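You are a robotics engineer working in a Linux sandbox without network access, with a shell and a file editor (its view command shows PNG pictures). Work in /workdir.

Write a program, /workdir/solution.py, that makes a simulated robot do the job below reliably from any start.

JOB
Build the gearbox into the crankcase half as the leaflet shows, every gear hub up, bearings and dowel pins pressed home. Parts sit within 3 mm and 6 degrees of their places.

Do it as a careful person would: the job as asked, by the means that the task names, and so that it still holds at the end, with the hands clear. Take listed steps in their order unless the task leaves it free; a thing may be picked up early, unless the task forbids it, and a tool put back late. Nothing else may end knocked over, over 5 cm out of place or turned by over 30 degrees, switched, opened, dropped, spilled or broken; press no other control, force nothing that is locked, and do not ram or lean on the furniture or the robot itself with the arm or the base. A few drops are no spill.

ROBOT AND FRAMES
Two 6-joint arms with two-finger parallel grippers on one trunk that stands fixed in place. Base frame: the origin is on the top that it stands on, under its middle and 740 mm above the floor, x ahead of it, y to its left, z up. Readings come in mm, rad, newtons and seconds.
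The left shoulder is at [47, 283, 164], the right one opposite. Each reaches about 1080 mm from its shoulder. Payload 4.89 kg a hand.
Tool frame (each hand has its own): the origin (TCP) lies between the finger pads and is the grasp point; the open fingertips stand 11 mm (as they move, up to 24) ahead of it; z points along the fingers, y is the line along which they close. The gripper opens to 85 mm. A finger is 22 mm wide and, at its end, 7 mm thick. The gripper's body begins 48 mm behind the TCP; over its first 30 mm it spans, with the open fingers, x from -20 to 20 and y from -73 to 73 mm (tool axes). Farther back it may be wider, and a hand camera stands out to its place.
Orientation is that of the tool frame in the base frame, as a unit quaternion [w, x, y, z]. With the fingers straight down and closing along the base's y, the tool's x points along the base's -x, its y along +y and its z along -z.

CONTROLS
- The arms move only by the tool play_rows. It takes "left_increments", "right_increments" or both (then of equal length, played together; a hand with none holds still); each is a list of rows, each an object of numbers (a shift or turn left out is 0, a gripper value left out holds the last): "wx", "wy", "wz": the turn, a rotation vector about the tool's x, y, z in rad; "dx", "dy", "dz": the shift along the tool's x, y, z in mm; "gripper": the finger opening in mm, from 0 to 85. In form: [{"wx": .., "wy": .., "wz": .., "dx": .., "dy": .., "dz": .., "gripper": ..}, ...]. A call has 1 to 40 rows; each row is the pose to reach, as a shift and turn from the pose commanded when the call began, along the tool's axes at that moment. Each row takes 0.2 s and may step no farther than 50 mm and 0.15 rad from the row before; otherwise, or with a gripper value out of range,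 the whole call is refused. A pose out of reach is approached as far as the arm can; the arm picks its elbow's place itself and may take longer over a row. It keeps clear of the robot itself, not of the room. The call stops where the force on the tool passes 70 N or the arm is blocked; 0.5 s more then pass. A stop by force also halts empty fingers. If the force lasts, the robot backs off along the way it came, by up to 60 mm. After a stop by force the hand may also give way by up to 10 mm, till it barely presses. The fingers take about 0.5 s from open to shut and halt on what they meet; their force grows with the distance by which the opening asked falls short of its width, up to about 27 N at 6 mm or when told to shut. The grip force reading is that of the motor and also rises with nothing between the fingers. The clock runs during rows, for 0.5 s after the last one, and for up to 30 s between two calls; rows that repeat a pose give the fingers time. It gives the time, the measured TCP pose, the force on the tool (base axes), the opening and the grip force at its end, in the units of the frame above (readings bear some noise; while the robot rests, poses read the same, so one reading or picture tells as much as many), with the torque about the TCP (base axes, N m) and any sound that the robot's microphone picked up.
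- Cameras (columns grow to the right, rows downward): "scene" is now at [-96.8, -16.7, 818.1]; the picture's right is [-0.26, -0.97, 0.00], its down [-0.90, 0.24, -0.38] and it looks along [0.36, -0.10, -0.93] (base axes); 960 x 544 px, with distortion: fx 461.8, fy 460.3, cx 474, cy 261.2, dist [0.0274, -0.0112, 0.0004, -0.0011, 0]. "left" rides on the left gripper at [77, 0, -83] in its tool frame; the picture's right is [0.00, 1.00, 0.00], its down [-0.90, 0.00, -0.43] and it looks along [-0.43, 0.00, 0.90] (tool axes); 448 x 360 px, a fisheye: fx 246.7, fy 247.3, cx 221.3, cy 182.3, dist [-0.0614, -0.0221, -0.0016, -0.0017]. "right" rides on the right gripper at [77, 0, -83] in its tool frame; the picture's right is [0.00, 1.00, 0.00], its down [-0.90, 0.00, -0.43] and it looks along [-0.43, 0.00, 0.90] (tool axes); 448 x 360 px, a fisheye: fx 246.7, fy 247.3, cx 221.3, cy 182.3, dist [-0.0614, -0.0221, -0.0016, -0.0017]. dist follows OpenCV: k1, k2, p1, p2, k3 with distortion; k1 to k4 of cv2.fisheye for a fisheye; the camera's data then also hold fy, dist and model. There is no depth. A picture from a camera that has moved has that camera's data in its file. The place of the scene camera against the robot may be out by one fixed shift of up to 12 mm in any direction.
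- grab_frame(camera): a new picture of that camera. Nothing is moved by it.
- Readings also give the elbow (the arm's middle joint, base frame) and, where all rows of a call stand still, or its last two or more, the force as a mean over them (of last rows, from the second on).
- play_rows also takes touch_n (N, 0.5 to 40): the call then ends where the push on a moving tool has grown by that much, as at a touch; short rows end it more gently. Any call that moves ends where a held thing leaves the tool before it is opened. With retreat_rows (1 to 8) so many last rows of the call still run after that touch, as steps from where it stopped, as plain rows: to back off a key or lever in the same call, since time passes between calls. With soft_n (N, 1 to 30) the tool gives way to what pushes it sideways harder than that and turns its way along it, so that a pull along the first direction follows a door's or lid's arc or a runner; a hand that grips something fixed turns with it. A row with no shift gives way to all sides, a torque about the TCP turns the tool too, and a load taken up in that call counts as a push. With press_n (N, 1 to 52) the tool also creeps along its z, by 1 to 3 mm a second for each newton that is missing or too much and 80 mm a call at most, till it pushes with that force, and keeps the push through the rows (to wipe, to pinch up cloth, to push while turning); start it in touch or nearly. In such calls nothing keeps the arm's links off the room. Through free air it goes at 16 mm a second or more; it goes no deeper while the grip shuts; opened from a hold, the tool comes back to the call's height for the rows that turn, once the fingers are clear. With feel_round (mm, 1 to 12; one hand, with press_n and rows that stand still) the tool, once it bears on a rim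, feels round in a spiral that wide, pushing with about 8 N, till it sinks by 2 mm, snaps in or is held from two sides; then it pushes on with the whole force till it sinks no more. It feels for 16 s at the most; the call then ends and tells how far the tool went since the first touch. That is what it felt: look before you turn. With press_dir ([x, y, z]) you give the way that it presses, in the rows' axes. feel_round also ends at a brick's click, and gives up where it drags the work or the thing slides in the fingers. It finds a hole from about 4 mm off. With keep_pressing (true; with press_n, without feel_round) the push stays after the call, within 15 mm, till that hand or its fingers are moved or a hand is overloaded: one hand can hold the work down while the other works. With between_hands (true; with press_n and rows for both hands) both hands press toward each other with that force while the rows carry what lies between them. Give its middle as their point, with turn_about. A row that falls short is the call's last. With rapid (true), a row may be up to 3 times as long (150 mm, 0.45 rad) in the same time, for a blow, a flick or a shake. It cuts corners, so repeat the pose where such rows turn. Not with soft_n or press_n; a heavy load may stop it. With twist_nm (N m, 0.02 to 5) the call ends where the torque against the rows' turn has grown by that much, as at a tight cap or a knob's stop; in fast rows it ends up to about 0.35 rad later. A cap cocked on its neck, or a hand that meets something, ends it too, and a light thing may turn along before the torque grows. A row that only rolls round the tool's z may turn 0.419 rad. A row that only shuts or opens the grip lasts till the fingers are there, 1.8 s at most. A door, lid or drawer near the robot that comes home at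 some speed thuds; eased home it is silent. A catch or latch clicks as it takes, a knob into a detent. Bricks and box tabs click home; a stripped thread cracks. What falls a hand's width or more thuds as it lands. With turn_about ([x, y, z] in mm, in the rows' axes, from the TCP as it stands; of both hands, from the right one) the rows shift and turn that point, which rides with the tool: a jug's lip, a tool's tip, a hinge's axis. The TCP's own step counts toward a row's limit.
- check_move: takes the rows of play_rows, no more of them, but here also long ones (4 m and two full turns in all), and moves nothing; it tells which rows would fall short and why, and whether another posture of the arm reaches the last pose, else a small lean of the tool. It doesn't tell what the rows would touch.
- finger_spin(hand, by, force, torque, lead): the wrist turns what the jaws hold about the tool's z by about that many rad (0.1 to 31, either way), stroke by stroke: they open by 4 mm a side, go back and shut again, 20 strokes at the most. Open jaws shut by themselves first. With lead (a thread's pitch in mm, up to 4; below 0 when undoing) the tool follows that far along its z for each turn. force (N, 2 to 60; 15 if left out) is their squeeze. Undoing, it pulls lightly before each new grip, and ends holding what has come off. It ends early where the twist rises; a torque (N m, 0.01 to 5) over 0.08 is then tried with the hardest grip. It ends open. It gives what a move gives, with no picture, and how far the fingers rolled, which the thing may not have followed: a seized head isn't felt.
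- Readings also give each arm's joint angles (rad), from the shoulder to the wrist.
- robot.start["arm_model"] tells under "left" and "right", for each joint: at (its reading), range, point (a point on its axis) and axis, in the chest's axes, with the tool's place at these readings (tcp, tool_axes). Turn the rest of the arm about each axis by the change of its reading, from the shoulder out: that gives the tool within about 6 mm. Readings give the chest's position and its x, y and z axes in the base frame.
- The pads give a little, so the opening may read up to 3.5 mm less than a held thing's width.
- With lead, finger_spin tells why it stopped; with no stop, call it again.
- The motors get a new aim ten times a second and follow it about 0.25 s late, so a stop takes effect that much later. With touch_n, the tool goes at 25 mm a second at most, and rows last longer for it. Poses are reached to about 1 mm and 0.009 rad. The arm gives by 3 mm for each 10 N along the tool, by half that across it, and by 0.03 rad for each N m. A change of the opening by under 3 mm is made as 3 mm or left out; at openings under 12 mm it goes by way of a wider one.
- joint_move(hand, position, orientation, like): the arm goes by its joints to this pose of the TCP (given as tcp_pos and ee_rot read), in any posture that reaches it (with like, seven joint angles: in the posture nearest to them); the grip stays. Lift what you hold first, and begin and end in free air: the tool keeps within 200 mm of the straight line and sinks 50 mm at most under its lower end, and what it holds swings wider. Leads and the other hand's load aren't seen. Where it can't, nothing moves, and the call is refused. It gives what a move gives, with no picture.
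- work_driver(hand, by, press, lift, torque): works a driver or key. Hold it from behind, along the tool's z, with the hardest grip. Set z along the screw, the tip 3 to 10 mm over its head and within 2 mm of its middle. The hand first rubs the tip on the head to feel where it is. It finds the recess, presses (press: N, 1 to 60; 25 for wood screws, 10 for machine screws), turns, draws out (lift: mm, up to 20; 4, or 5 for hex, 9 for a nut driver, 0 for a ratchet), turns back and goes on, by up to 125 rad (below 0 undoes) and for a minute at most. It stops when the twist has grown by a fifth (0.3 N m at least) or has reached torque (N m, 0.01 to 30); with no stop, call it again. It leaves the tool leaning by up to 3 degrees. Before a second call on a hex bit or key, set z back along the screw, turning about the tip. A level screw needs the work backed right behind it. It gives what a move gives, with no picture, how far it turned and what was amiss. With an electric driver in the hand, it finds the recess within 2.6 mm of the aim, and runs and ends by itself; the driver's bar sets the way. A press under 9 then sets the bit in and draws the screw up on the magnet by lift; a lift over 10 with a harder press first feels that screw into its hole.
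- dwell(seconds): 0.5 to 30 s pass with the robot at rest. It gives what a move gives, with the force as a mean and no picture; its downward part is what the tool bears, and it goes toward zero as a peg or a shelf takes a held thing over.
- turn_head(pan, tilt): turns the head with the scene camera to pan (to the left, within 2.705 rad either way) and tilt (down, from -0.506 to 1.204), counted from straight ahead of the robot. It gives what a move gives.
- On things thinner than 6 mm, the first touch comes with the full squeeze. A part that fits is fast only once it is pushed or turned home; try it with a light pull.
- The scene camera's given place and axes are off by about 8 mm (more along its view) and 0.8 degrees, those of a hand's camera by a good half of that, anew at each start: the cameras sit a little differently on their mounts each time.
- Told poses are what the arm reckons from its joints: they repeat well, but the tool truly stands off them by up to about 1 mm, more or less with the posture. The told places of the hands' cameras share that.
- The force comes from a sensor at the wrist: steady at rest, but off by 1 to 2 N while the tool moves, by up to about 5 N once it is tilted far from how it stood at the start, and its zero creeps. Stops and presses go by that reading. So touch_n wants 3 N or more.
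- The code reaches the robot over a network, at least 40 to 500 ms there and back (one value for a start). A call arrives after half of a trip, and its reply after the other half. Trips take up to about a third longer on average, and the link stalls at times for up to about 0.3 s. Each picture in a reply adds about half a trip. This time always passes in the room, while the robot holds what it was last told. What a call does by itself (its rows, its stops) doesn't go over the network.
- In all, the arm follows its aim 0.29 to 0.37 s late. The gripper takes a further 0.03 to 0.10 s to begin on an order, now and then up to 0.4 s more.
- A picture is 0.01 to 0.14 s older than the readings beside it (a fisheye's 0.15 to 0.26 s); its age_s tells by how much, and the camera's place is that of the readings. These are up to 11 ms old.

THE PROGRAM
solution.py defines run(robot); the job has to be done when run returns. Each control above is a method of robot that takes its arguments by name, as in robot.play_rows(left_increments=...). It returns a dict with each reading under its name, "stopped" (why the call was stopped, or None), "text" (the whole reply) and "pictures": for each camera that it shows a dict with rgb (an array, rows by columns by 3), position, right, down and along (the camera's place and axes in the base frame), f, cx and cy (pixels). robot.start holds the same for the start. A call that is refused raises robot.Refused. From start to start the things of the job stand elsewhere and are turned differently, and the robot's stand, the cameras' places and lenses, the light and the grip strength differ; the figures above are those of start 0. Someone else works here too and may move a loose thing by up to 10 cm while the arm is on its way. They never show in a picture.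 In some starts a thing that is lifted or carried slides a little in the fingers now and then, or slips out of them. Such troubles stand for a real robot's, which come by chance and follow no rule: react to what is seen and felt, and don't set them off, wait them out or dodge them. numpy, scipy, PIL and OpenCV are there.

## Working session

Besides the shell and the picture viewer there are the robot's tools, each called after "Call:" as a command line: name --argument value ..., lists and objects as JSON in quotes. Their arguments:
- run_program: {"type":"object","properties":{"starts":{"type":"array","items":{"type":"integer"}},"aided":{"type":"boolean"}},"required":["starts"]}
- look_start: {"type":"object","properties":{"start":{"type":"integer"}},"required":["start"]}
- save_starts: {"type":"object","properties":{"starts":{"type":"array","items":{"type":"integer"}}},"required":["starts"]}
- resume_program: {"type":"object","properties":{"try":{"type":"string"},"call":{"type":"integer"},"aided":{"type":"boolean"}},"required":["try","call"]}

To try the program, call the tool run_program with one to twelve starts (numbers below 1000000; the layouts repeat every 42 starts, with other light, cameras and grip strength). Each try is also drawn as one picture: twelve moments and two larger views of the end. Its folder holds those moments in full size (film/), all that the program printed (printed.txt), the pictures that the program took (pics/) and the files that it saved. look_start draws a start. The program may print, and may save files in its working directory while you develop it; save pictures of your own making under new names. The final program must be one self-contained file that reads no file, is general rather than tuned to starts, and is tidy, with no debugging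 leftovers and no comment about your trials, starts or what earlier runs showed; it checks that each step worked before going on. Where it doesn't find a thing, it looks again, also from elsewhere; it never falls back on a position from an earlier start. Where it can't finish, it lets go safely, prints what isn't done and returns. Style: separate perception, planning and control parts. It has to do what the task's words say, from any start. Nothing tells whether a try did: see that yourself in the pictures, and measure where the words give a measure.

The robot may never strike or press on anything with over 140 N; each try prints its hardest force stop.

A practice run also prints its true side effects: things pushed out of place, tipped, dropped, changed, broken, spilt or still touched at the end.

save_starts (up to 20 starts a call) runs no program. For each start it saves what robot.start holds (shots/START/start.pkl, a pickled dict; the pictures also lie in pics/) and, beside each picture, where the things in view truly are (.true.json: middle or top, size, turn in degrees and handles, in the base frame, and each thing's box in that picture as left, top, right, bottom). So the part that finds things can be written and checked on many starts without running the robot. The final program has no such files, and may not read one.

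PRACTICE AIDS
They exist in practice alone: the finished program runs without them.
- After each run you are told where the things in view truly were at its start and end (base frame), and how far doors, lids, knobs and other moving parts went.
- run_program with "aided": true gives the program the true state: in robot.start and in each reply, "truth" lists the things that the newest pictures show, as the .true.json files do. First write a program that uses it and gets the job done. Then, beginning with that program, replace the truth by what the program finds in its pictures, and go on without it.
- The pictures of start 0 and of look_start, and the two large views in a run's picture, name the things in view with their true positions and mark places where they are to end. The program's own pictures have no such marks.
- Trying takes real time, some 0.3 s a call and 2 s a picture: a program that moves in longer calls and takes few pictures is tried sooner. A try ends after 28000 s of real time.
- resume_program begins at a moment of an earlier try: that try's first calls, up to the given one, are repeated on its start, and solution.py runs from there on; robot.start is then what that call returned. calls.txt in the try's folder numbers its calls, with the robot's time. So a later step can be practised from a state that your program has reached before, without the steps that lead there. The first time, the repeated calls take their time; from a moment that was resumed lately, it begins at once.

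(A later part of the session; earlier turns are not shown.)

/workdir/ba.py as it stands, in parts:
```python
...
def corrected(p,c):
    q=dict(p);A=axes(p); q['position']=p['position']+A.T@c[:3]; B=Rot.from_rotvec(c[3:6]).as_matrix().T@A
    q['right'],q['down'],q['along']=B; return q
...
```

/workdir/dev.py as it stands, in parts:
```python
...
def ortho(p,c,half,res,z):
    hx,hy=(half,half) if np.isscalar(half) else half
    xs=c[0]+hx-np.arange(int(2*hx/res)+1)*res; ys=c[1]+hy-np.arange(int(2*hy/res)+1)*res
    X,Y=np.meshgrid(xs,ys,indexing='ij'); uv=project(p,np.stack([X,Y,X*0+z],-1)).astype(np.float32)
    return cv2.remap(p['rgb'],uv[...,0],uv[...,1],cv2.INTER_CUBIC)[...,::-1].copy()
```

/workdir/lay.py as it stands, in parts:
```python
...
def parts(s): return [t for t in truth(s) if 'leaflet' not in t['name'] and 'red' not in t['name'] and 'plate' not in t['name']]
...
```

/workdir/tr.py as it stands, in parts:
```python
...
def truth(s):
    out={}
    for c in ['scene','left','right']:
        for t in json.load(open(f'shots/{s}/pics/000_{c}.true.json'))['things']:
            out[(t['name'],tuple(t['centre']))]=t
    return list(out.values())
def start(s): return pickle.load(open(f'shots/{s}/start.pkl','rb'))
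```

```bash
cd /workdir; cat tr.py lay.py mont.py ba.py m5.py; cat solution.py; ls runs shots | head -80
```

```text
import json,pickle,numpy as np
def truth(s):
    out={}
    for c in ['scene','left','right']:
        for t in json.load(open(f'shots/{s}/pics/000_{c}.true.json'))['things']:
            out[(t['name'],tuple(t['centre']))]=t
    return list(out.values())
def start(s): return pickle.load(open(f'shots/{s}/start.pkl','rb'))
from tr import *; import cv2
def parts(s): return [t for t in truth(s) if 'leaflet' not in t['name'] and 'red' not in t['name'] and 'plate' not in t['name']]
if __name__=='__main__':
  for s in range(42):
    o=[]
    for t in parts(s):
        c=np.array(t['centre'][:2]); dl=np.hypot(*(c-[60,420])); dr=np.hypot(*(c-[60,-420])); dm=np.hypot(*c)
        if min(dl,dr)<230 or dm<130: o.append(f"{''.join(w[:2] if i else w[:5]+w[-1] for i,w in enumerate(t['name'].split()))}{c.astype(int).tolist()} L{dl:.0f} R{dr:.0f} M{dm:.0f}")
    print(s,'; '.join(o))
import pickle,sys,numpy as np,cv2
def scene(s): return pickle.load(open(f'shots/{s}/start.pkl','rb'))['pictures']['scene']['rgb'][...,::-1]
if __name__=='__main__':
    ss=[int(a) for a in sys.argv[2:]]
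    ims=[scene(s).copy() for s in ss]
    for s,i in zip(ss,ims): cv2.putText(i,str(s),(10,530),0,1,(0,255,255),2)
    rows=[np.hstack(ims[i:i+2]) for i in range(0,len(ims),2)]
    cv2.imwrite(sys.argv[1],np.vstack(rows))
from dev import *
from scipy.optimize import least_squares
S=pickle.load(open('runs/006_start0/case.pkl','rb'))[:15]
def tri(obs):
    A=np.zeros((3,3));b=np.zeros(3)
    for p,uv in obs:
        d=ray(p,uv)[0];M=np.eye(3)-np.outer(d,d);A+=M;b+=M@p['position']
    return np.linalg.solve(A,b)
v1=[(618,271),(201,272),(385,135),(520,153),(565,379),(483,499),(358,517),(267,407),(263,174)]
v2=[(1516,269),(1095,271),(1270,117),(1427,139),(1451,371),(1374,463),(1265,471),(1178,392),(1136,163)]
X=np.array([tri([(S[1],np.array(a)/2-.25),(S[2],(np.array(b)-[896,0])/2-.25)]) for a,b in zip(v1,v2)])
print(X.round(1))
def corrected(p,c):
    q=dict(p);A=axes(p); q['position']=p['position']+A.T@c[:3]; B=Rot.from_rotvec(c[3:6]).as_matrix().T@A
    q['right'],q['down'],q['along']=B; return q
def ringfit(p,x,r,res=.15):
    # edge points along rays on plane z; dark->bright outward
    c=x.copy()
    for span in (2.5,1.2,1.0):
        an=np.linspace(0,2*np.pi,36,endpoint=False); rr=r+np.arange(-span,span+.01,.1)
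        P=np.stack([c[0]+np.outer(np.cos(an),rr),c[1]+np.outer(np.sin(an),rr),np.zeros((36,len(rr)))+c[2]],-1)
        uv=project(p,P).astype(np.float32); g=cv2.remap(p['rgb'].mean(2).astype(np.float32),uv[...,0],uv[...,1],cv2.INTER_CUBIC)
        gr=cv2.GaussianBlur(np.gradient(g,axis=1),(0,0),2,sigmaY=.01); k=gr.argmax(1); e=rr[k]
        f=least_squares(lambda v:e-v[0]*np.cos(an)-v[1]*np.sin(an)-v[2],[0,0,r],loss='soft_l1',f_scale=.2)
        c[:2]+=f.x[:2]
    return c,f.x[2],np.median(np.abs(f.fun))
if __name__=='__main__':
  c=np.zeros(6); X[:,2]=X[:,2].mean()
  for it in range(8):
    obs=[]
    for i,p in enumerate(S):
        q=corrected(p,c)
        for j,x in enumerate(X):
            uv=project(q,x)
            if uv[1]>215 and (uv[0]<140 or uv[0]>300): continue
            y,r,e=ringfit(q,x,5 if j<2 else 2.7)
            if e<.2: obs.append((i,j,project(q,y),r))
    def res(v):
        Q=[corrected(p,v[:6]) for p in S]; Y=v[6:].reshape(-1,3)
        return np.concatenate([project(Q[i],Y[j])-uv for i,j,uv,r in obs]+[v[:3]/40,v[3:6]/.1])
    f=least_squares(res,np.r_[c,X.ravel()],loss='soft_l1',f_scale=.5); c=f.x[:6];X=f.x[6:].reshape(-1,3)
    print(len(obs),c.round(4),np.median(np.abs(f.fun)))
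  print(X.round(2)); print([np.median([o[3] for o in obs if o[1]==j]).round(2) for j in range(9)])
  r=f.fun[:-6].reshape(-1,2)
  for i in range(15):
    m=[k for k,o in enumerate(obs) if o[0]==i]; print(i,len(m),r[m].mean(0).round(2),r[m].std(0).round(2))
  pickle.dump((c,X),open('ba.pkl','wb'))
from dev import *; from kin0 import *
import re
O=pickle.load(open('runs/008_start0/probe.pkl','rb'))
def seg(a,b,c,d):
    t=np.linspace(0,1,40)[:,None]; P=a+t*(b-a); v=d-c; u=np.clip((P-c)@v/(v@v+1e-9),0,1); return np.linalg.norm(P-c-u[:,None]*v,axis=1).min()
def caps(h,q):
    c=chain(h,q);B,et,E,W1,W2,W3,p,R=[c[k] for k in 'B et E W1 W2 W3 p R'.split()];z=np.array([0,0,1.]);T=lambda *v:p+R@v
    S=B-138*et;A=R[:,2]
    return dict(base=(B-160*z,B+20*z,60),sh=(B-38*et,B-158*et,60),up=(S,S+400*c['up'],50),elb=(E-20*et,E-140*et,55),fo=(E+10*c['fo'],E+390*c['fo'],38),w1=(W1+20*et,W1-120*et,40),w2=(W2-10*c['a6'],W2+110*c['a6'],40),w3=(W3-20*A,W3+100*A,40),
      body=(T(0,0,-140),T(0,0,-100),38),cam=(T(85,0,-98),T(85,0,-98),18),box=(T(-40,0,-100),T(-40,0,-105),22),lk=(T(0,-60,-80),T(0,60,-80),18),lk2=(T(0,-60,-40),T(0,60,-40),16),tip=(T(0,-48,0),T(0,48,0),11))
A=np.array
mast=dict(foot=(A([0,0,0.]),A([0,0,10.]),50),plate=(A([-90,0,90.]),A([42,0,90.]),25),pole=(A([-10,0,100.]),A([-100,0,800.]),17))
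res=[]
for o in O:
    m=re.search(r'\(row (\d+): (.*?); short by ([\d.]+) mm and ([\d.]+) rad',o['text'])
    if not m: continue
    k=int(m[1]);s=float(m[3]);n=len(o['rows']);p0,R0=o['p0'];L=np.linalg.norm(A(o['p'])-p0);f=k/n-s/L
    p=p0+f*(A(o['p'])-p0);R=R0@Rot.from_rotvec(f*Rot.from_matrix(R0.T@o['R']).as_rotvec()).as_matrix()
    q=ik('right',p,R);C=caps('right',q);D=caps('left',o['q']['left']);d=[]
    for a in list(C)[4:]:
        for b in ('base','sh','up'):
            if a=='fo' and b=='up': continue
            d.append((seg(*C[a][:2],*C[b][:2])-C[a][2]-C[b][2],a,b))
    for a in list(C)[8:]: d.append((seg(*C[a][:2],*C['fo'][:2])-C[a][2]-38,a,'fo'))
    for a in C:
        for b in mast: d.append((seg(*C[a][:2],*mast[b][:2])-C[a][2]-mast[b][2],a,b))
        for b in D: d.append((seg(*C[a][:2],*D[b][:2])-C[a][2]-D[b][2],a,'o'+b))
    d.sort();res.append((d[0][1:],round(d[0][0]),round(s),round(q[2],2),d[1][1:],round(d[1][0])))
import collections
G=collections.defaultdict(list)
for r in res:G[r[0]].append(r)
for k,v in G.items():
    x=[r[1] for r in v];print(k,len(v),np.percentile(x,[0,25,50,75,100]).round(), 'q4',min(r[3] for r in v),max(r[3] for r in v), collections.Counter(r[4] for r in v).most_common(2))
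print()
from scipy.optimize import least_squares
L=[]
for o in O:
    m=re.search(r'\(row (\d+): (.*?); short by ([\d.]+) mm and ([\d.]+) rad',o['text'])
    if not m or 'body' not in m[2] or o['p'][1]<-100: continue
    k=int(m[1]);s=float(m[3]);n=len(o['rows']);p0,R0=o['p0'];LL=np.linalg.norm(A(o['p'])-p0);f=k/n-s/LL
    p=p0+f*(A(o['p'])-p0);R=R0@Rot.from_rotvec(f*Rot.from_matrix(R0.T@o['R']).as_rotvec()).as_matrix()
    q=ik('right',p,R);L.append((caps('right',q),p,s))
def dist(C,v):
    M=dict(pole=(A([v[0],0,100.]),A([v[1],0,800.]),v[2]),foot=(A([0,0,0.]),A([0,0,v[3]]),v[4]),plate=(A([-90,0,90.]),A([v[5],0,90.]),v[6]))
    return min((seg(*C[a][:2],*M[b][:2])-C[a][2]-M[b][2],a,b) for a in C for b in M)
f=least_squares(lambda v:[dist(C,v)[0] for C,_,_ in L],[-10,-50,25,30,55,0,25],loss='soft_l1',f_scale=4,diff_step=1e-2,max_nfev=25);print(f.x.round(),np.sort(f.fun).round())
for C,p,s in L:
    d=dist(C,f.x)
    if d[1] in('elb','up') or abs(d[0])>10: print(d,p.round(),C['elb'][1].round(),s)
import sys; sys.path.insert(0,'/workdir')
from dev2 import *
def run(robot):
    D=np.pi/180; a=H(robot,'left'); n='large silver gear'
    a.snap(n)
    for z in (120,80,55,35):
        a.go([122,-187,z],step=5,touch_n=4); a.snap(n)
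    a.go(grip=0,hold=1); a.snap(n)
    a.save('g.pkl')
runs:
004_start6
005_start0
006_start0
007_start0
008_start0
009_start0
010_start0
011_start0
012_start0

shots:
0
1
10
11
12
13
14
15
16
17
18
19
2
20
21
22
23
24
25
26
27
28
29
3
30
31
32
33
34
35
36
37
38
39
4
40
41
42
43
5
6
7
8
9
```

View /workdir/start0/pics/000_scene.png

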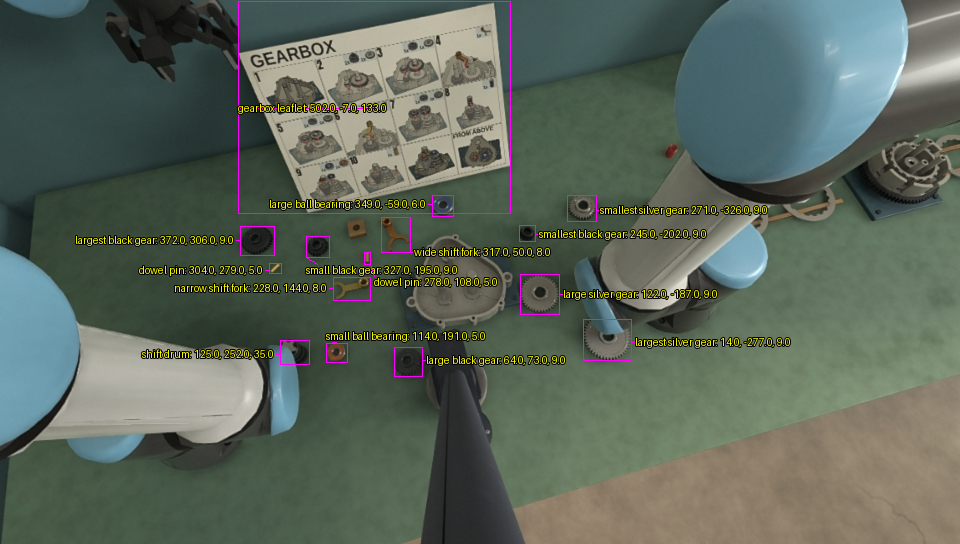

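```bash
cd /workdir; python mont.py v/m.png 1 2 3 4 5 6; python lay.py; python - <<'E'
from lay import *
import collections
for s in (0,1,2):
    print(s,[(t['name'],t['centre']) for t in truth(s) if 'leaflet' in t['name']])
print(truth(2)[0])
print([len(parts(s)) for s in range(42)])
E
```

```text
0 largetsige[14, -277] L699 R150 M277; largeeblge[64, 73] L347 R493 M97; smalllsige[221, -470] L904 R169 M519; shifttdr[125, 252] L180 R675 M281
1 smalllblge[186, 351] L144 R781 M397; shifttdr[184, 600] L219 R1028 M628; dowellpi[168, 408] L109 R835 M441
2 largetblge[204, 417] L144 R849 M464; dowellpi[173, 267] L190 R696 M318
3 smalllbabe[204, 486] L158 R917 M527; dowellpi[131, 332] L113 R755 M357
4 largeeblge[154, 306] L148 R732 M343; shifttdr[272, 462] L216 R907 M536
5 largeeblge[281, 468] L226 R915 M546; largetblge[15, 224] L201 R646 M225; dowellpi[166, 278] L177 R706 M324; dowellpi[204, 348] L161 R781 M403
6 smalllblge[133, 314] L129 R738 M341; smalllsige[194, -368] L799 R144 M416
7 smalllblge[113, 310] L122 R732 M330; largeesige[106, -1] L424 R422 M106; largeeblge[105, 230] L195 R652 M253; smalllbabe[198, 355] L153 R787 M406; dowellpi[289, 406] L229 R857 M498
8 largetblge[275, 434] L215 R881 M514; narrowshfo[220, 345] L177 R782 M409
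9 smalllblge[191, 290] L185 R722 M347; smalltsige[143, 217] L219 R642 M260; shifttdr[170, 541] L164 R967 M567; dowellpi[245, 446] L187 R886 M509
10 largetsige[236, -464] L901 R181 M521; largeesige[37, -283] L703 R139 M285; smalllsige[254, -366] L810 R201 M446; dowellpi[41, -208] L628 R213 M212
11 largeesige[-2, -127] L551 R299 M127; smalllsige[134, -210] L634 R223 M249; largetblge[201, 384] L146 R816 M433; smalltsige[84, 74] L347 R495 M112
12 smalllblge[225, 317] L195 R755 M389; largeeblge[106, 227] L198 R649 M251; smalllbabe[262, 436] L203 R880 M509
13 smalllblge[202, 538] L185 R968 M575; largeeblge[148, 244] L197 R670 M285; largetblge[223, 438] L164 R873 M492
14 smalltblge[159, 272] L178 R699 M315; largetsige[284, -388] L838 R226 M481; smalllsige[127, -276] L699 R159 M304
15 smalllblge[124, 205] L224 R628 M240; largeeblge[179, 519] L155 R947 M549; smalltsige[95, -18] L439 R404 M97; smalllbabe[215, 313] L188 R749 M380; dowellpi[145, 353] L108 R778 M382
16 smalllblge[279, 355] L228 R805 M452; smalllbabe[284, 432] L224 R881 M517; dowellpi[189, 350] L147 R781 M398
17 smalllblge[120, 273] L159 R696 M298; largeesige[224, -295] L734 R206 M370; smalllsige[105, -256] L677 R170 M277; largetblge[34, 281] L141 R701 M283; smalllbabe[247, 443] L188 R883 M507
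18 
19 largeeblge[227, 323] L193 R762 M395; smalllsige[108, -293] L715 R136 M312; shifttdr[89, -58] L479 R363 M106; dowellpi[77, 204] L217 R624 M218
20 largeesige[91, -55] L476 R366 M106; smalllsige[78, -215] L635 R206 M229; shifttdr[222, 415] L162 R851 M471; dowellpi[119, 289] L144 R711 M313
21 smalllblge[116, 282] L149 R704 M305; wideeshfo[86, 88] L333 R509 M123; smalllbabe[219, 340] L178 R776 M404
22 smalltblge[117, 307] L127 R729 M329; shifttdr[276, 399] L217 R847 M485; dowellpi[268, 499] L222 R942 M566
23 smalltblge[172, 262] L194 R691 M313; dowellpi[225, 524] L195 R958 M570
24 narrowshfo[255, 391] L197 R834 M467; shifttdr[197, 286] L192 R719 M347; smalllbabe[178, 448] L121 R876 M482
25 smalllblge[44, -79] L499 R341 M90; largeesige[230, -412] L849 R170 M472; smalllsige[142, -558] L981 R161 M576
26 smalltblge[126, 243] L189 R666 M274; smalllblge[64, -68] L488 R352 M93; largeesige[95, -223] L644 R200 M242; smalllsige[232, -359] L798 R182 M427
27 largetblge[123, 269] L164 R692 M296; smalltsige[88, -232] L653 R190 M248; smalllbabe[202, 240] L229 R675 M314
28 largeeblge[4, 244] L185 R666 M244; smalllsige[51, -233] L653 R187 M239; shifttdr[81, 32] L389 R452 M87; dowellpi[285, 384] L228 R835 M478
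29 smalltblge[65, 257] L163 R677 M265; wideeshfo[231, -370] L808 R178 M436; smalllbabe[86, -6] L427 R415 M86
30 largeeblge[78, 227] L194 R647 M240; smalllsige[170, -366] L794 R123 M404; smalltsige[189, -273] L705 R196 M332
31 shifttdr[224, 364] L173 R801 M427; smalllbabe[133, 262] L174 R686 M294; largeebabe[222, -261] L700 R227 M343
32 largetblge[223, 353] L176 R790 M418; wideeshfo[69, -85] L505 R335 M109; smalllbabe[74, 45] L375 R465 M87
33 largeesige[181, -352] L781 R139 M396; largeeblge[84, 62] L359 R483 M104; smalllsige[81, -96] L516 R325 M126; shifttdr[146, 228] L210 R654 M271; smalllbabe[205, 382] L150 R815 M434
34 largeesige[78, -257] L677 R164 M269; smalllsige[229, -576] L1010 R230 M620; largetblge[175, 258] L199 R688 M312
35 smalllblge[153, 259] L186 R685 M301; largeeblge[175, 392] L118 R820 M429
36 smalltblge[96, 43] L379 R464 M105; smalllsige[105, -260] L681 R166 M280; shifttdr[119, -33] L457 R391 M123
37 largeesige[242, -365] L806 R190 M438; largeeblge[73, -94] L514 R326 M119; smalllsige[22, -204] L625 R219 M205; smalltsige[244, -542] L979 R221 M594; dowellpi[277, 345] L230 R795 M442
38 largeesige[6, -275] L697 R155 M275; smalllsige[191, -419] L849 R131 M460; wideeshfo[191, -298] L730 R179 M354; smalllbabe[12, 107] L317 R529 M108
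39 smalltblge[72, -32] L452 R388 M79; smalllblge[32, 100] L321 R521 M105; smalllsige[179, -348] L777 R139 M391; dowellpi[203, 329] L169 R763 M387
40 smalltblge[220, 371] L167 R807 M431; smalllblge[78, 78] L342 R498 M110; smalllsige[253, -386] L829 R196 M462
41 smalltblge[97, 32] L390 R454 M102; smalllblge[72, 193] L227 R613 M206; largeesige[84, -94] L515 R327 M126; smalltsige[141, -224] L649 R212 M265
0 [('gearbox leaflet', [502.0, -7.0, 133.0])]
1 []
2 [('gearbox leaflet', [597.0, 166.0, 133.0])]
{'name': 'smallest black gear', 'centre': [401.0, 206.0, 9.0], 'size': [25.0, 25.0, 17.0], 'yaw': 156.0, 'tilt': 0, 'foot_top_z': [0.0, 17.0], 'box': [321, 117, 337, 133]}
[15, 15, 15, 15, 15, 15, 15, 15, 15, 15, 15, 15, 15, 15, 15, 15, 15, 15, 15, 15, 15, 15, 15, 15, 15, 15, 15, 15, 15, 15, 15, 15, 15, 15, 15, 15, 15, 15, 15, 15, 15, 15]
```

View /workdir/v/m.png

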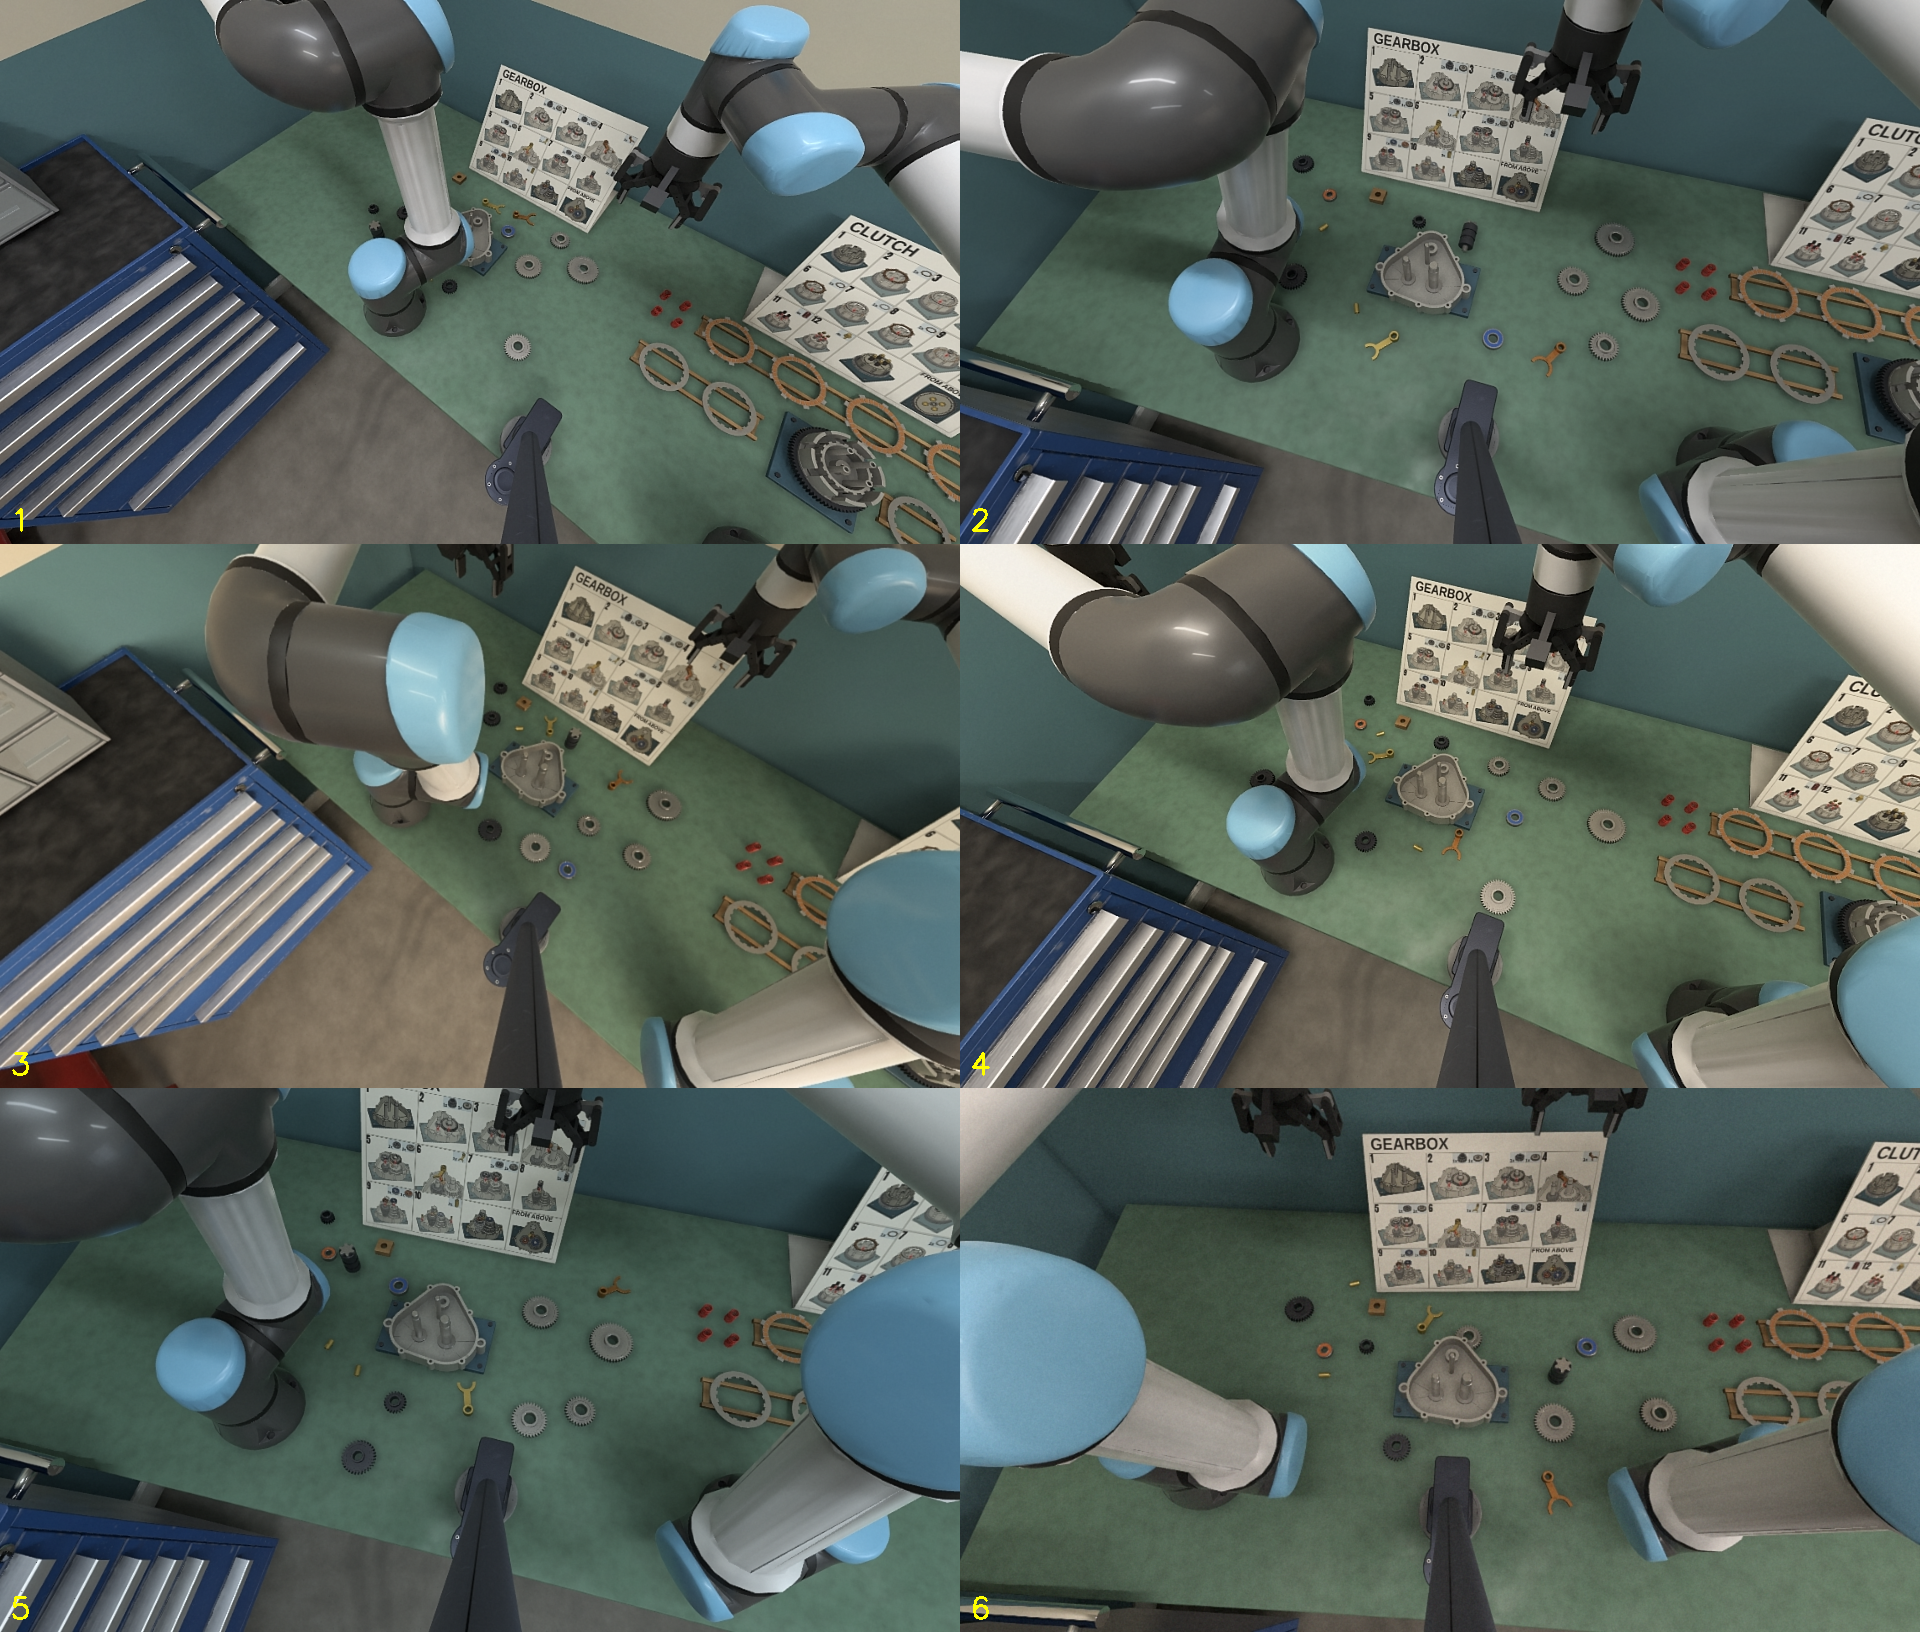

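```bash
cd /workdir; python - <<'E'
from dev import *
S=pickle.load(open('runs/006_start0/case.pkl','rb'))
ims=[s['rgb'][...,::-1] for s in S]
print(len(ims))
sel=[1,2,5,8]+list(range(15,29))[:12]
rows=[np.hstack([ims[i] for i in sel[k:k+4]]) for k in range(0,16,4)]
cv2.imwrite('v/m.png',np.vstack(rows))
for i in sel: print(i,np.round(S[i]['position']),np.round(S[i]['along'],2))
S=pickle.load(open('runs/011_start0/g.pkl','rb'))+pickle.load(open('runs/011_start0/drum.pkl','rb'))
ims=[s['rgb'][...,::-1] for s in S]; print(len(ims))
while len(ims)%4: ims.append(ims[0]*0)
cv2.imwrite('v/m2.png',np.vstack([np.hstack(ims[k:k+4]) for k in range(0,min(16,len(ims)),4)]))
E
```

```text
29
1 [190. -31. 240.] [-0. -0. -1.]
2 [105. -31. 231.] [ 0.43 -0.   -0.9 ]
5 [190. -30. 241.] [ 0. -0. -1.]
8 [190.  54. 232.] [-0.   -0.42 -0.91]
15 [316.  48. 158.] [ 0.  0. -1.]
16 [221.  49. 124.] [ 0.64 -0.   -0.77]
17 [348. 119. 162.] [ 0.01 -0.   -1.  ]
18 [255. 119. 125.] [ 0.64  0.   -0.77]
19 [278. 107. 156.] [ 0. -0. -1.]
20 [182. 107. 121.] [ 0.64 -0.   -0.77]
21 [226. 142. 158.] [ 0.01  0.01 -1.  ]
22 [132. 143. 125.] [ 0.64  0.   -0.77]
23 [326. 193. 159.] [ 0.01  0.   -1.  ]
24 [230. 194. 126.] [ 0.64 -0.   -0.77]
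25 [372. 306. 160.] [-0. -0. -1.]
26 [275. 305. 124.] [ 0.65  0.   -0.76]
27
```

View /workdir/v/m.png

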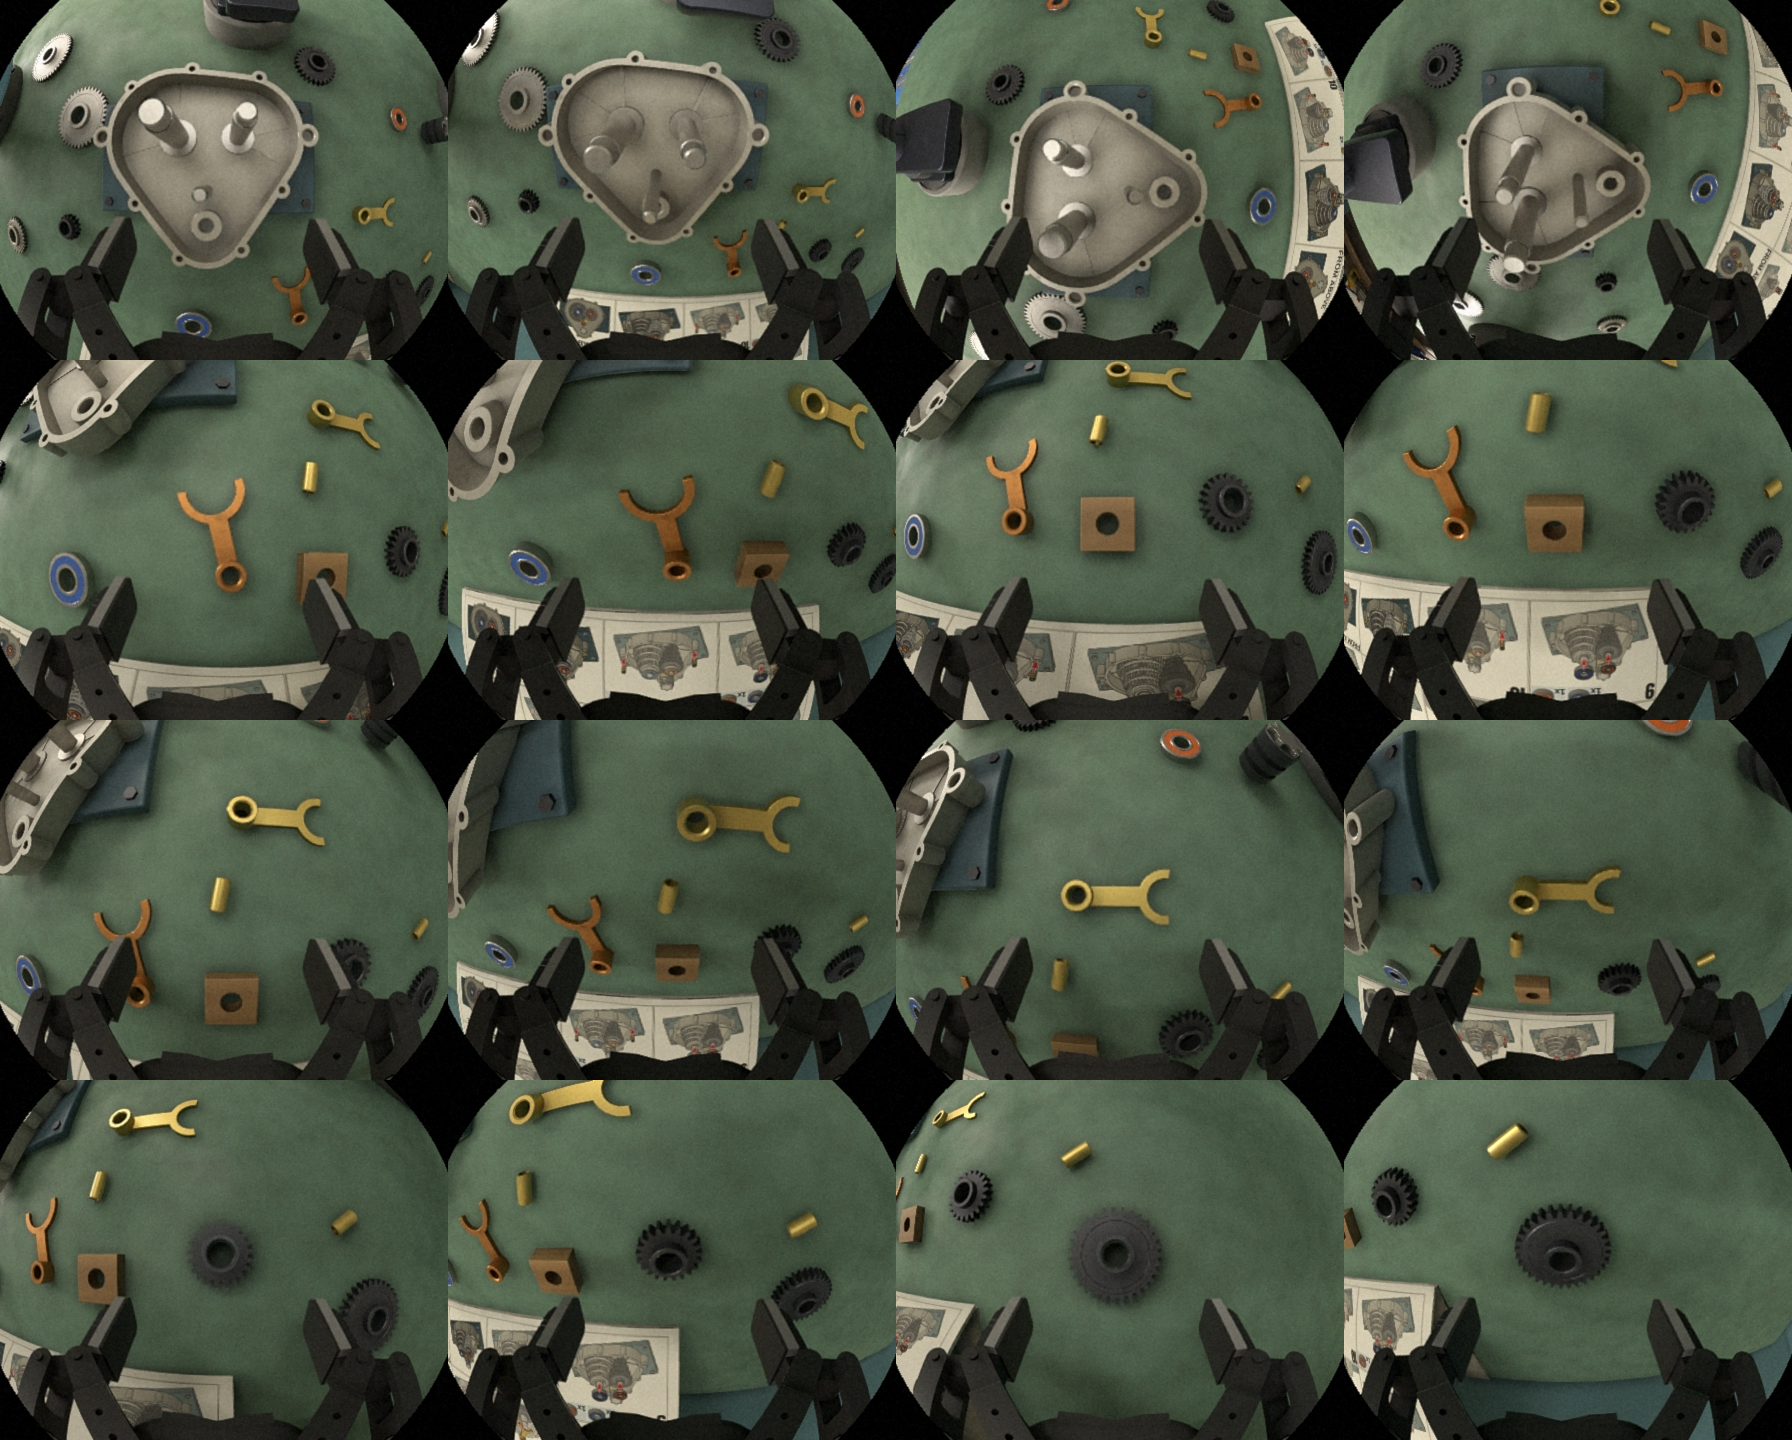

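View /workdir/v/m2.png

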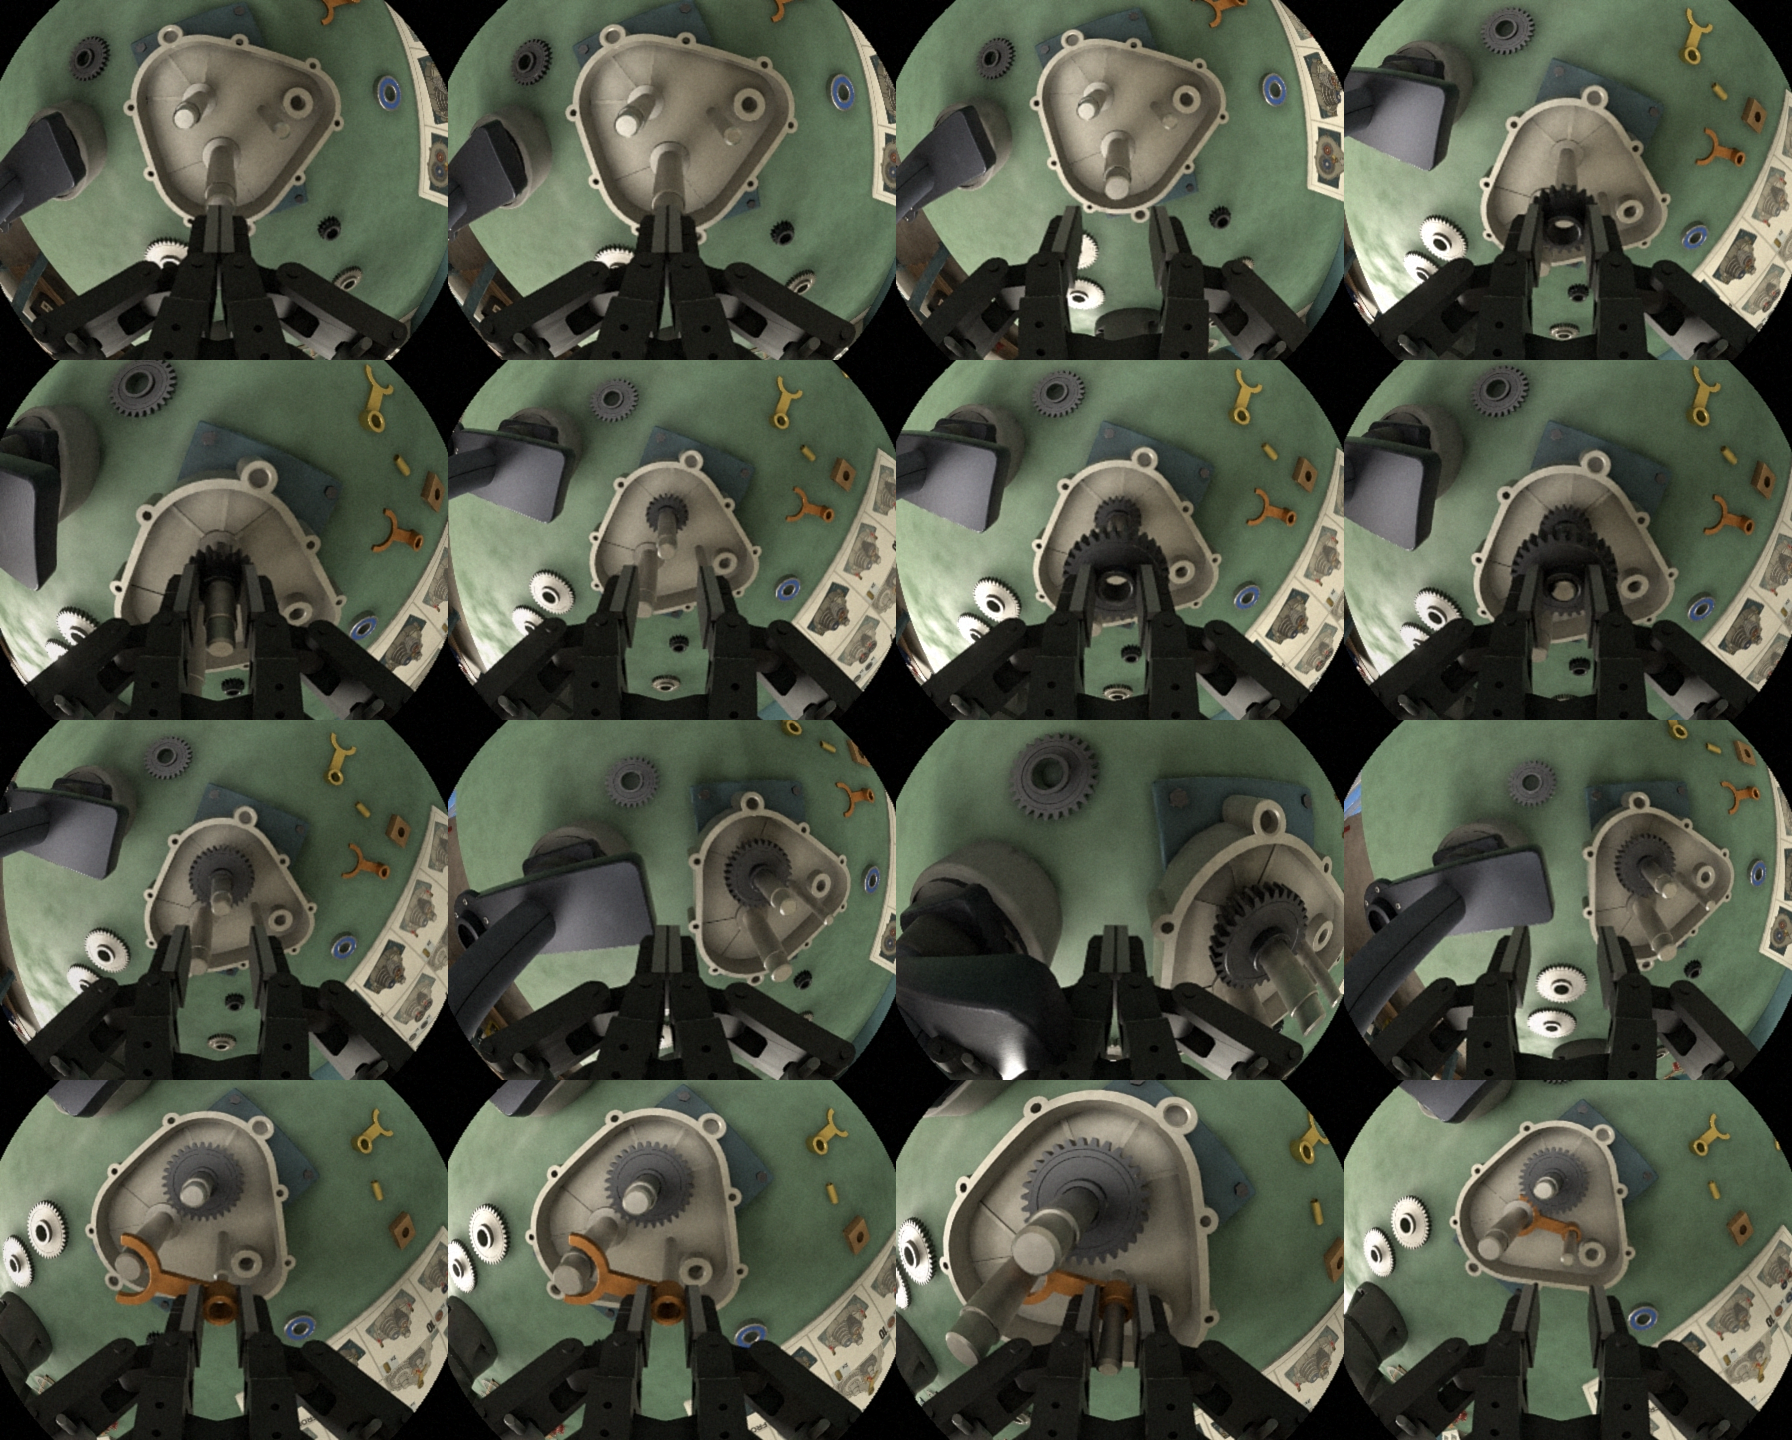

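```bash
cd /workdir; python - <<'E'
from dev import *; from tr import *; from lay import parts
import itertools
# leaflet comparison by feature homography against start 6
ref=start(6)['pictures']['scene']['rgb']
src=np.float32([[403,46],[652,43],[622,202],[417,203]]); dst=np.float32([[0,0],[420,0],[420,300],[0,300]])
H0=cv2.getPerspectiveTransform(src,dst); R=cv2.warpPerspective(ref,H0,(420,300),flags=cv2.INTER_CUBIC)
sift=cv2.SIFT_create(); kr,dr=sift.detectAndCompute(cv2.cvtColor(R,cv2.COLOR_RGB2GRAY),None)
ims=[]
for s in range(42):
    im=start(s)['pictures']['scene']['rgb']; g=cv2.resize(cv2.cvtColor(im,cv2.COLOR_RGB2GRAY),None,fx=2,fy=2,interpolation=cv2.INTER_CUBIC)
    k,d=sift.detectAndCompute(g,None); m=[a for a,b in cv2.BFMatcher().knnMatch(dr,d,k=2) if a.distance<.8*b.distance]
    Hh,inl=cv2.findHomography(np.float32([k[a.trainIdx].pt for a in m])/2,np.float32([kr[a.queryIdx].pt for a in m]),cv2.RANSAC,3)
    w=cv2.warpPerspective(im,Hh,(420,300),flags=cv2.INTER_CUBIC)[...,::-1].copy(); cv2.putText(w,str(s),(330,20),0,.7,(0,0,255),2); ims.append(w)
cv2.imwrite('v/m.png',np.vstack([np.hstack(ims[i:i+5]) for i in range(0,25,5)]))
cv2.imwrite('v/m2.png',np.vstack([np.hstack((ims+ims[:3])[i:i+5]) for i in range(25,45,5)]))
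print([(s,t['centre'][:2],t['yaw']) for s in range(42) for t in truth(s) if 'gearbox leaf' in t['name']])
g=[]
for s in range(42):
    P=parts(s)
    g.append(min(np.hypot(*(np.array(a['centre'][:2])-b['centre'][:2]))-max(a['size'][:2])/2-max(b['size'][:2])/2 for a,b in itertools.combinations(P,2)))
print(np.sort(g).round())
from ba import *
c,X=pickle.load(open('ba.pkl','rb'))
print(X.round(2))
o=np.mean([ortho(corrected(S[i],c),(175,-45),(100,115),.2,48.5).astype(float) for i in (1,3,4,5,6)],0)
cv2.imwrite('v/rim.png',o.astype(np.uint8))
E
```

```text
[(0, [502.0, -7.0], -90.0), (2, [597.0, 166.0], -90.0), (3, [642.0, 202.0], -91.0), (4, [645.0, 199.0], -90.0), (5, [588.0, 170.0], -90.0), (6, [540.0, -33.0], -87.0), (7, [629.0, 214.0], -92.0), (8, [629.0, 204.0], -90.0), (9, [592.0, 150.0], -90.0), (10, [529.0, -205.0], -91.0), (11, [543.0, -24.0], -88.0), (12, [589.0, 142.0], -90.0), (13, [641.0, 204.0], -88.0), (14, [516.0, -60.0], -93.0), (15, [589.0, 164.0], -90.0), (16, [578.0, 145.0], -91.0), (17, [548.0, -56.0], -90.0), (18, [648.0, 202.0], -91.0), (19, [545.0, -68.0], -90.0), (20, [533.0, 58.0], -85.0), (21, [542.0, 100.0], -90.0), (22, [592.0, 100.0], -90.0), (23, [635.0, 209.0], -89.0), (24, [637.0, 141.0], -89.0), (26, [546.0, -117.0], -91.0), (27, [542.0, -100.0], -90.0), (28, [538.0, -6.0], -90.0), (29, [536.0, -68.0], -88.0), (30, [553.0, -40.0], -90.0), (31, [590.0, 85.0], -92.0), (32, [526.0, 20.0], -94.0), (33, [539.0, 27.0], -89.0), (34, [542.0, -200.0], -90.0), (35, [650.0, 206.0], -90.0), (36, [540.0, 22.0], -92.0), (37, [542.0, -172.0], -90.0), (38, [549.0, -122.0], -89.0), (39, [542.0, 0.0], -90.0), (40, [536.0, -11.0], -90.0), (41, [542.0, -50.0], -90.0)]
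[18. 18. 22. 23. 24. 25. 25. 26. 26. 27. 28. 28. 29. 30. 30. 30. 30. 31.
 31. 31. 31. 31. 32. 32. 32. 32. 33. 33. 33. 34. 35. 35. 36. 37. 40. 41.
 41. 42. 44. 44. 45. 52.]
[[ 149.8   41.3   46.2]
 [ 148.2 -135.8   48.9]
 [  92.3  -55.9   52.3]
 [ 100.2    0.8   50.5]
 [ 194.7   16.5   48. ]
 [ 243.3  -15.2   46.3]
 [ 253.6  -67.9   39.9]
 [ 206.2 -103.8   46.6]
 [ 104.9 -110.6   48.8]]
[[ 154.83   40.01   47.83]
 [ 153.4  -134.61   47.79]
 [  97.44  -55.64   48.51]
 [ 105.99    0.89   48.78]
 [ 199.53   16.53   48.72]
 [ 247.03  -15.44   48.77]
 [ 254.93  -65.19   48.62]
 [ 210.43 -101.08   48.6 ]
 [ 110.1  -109.28   48.56]]
```

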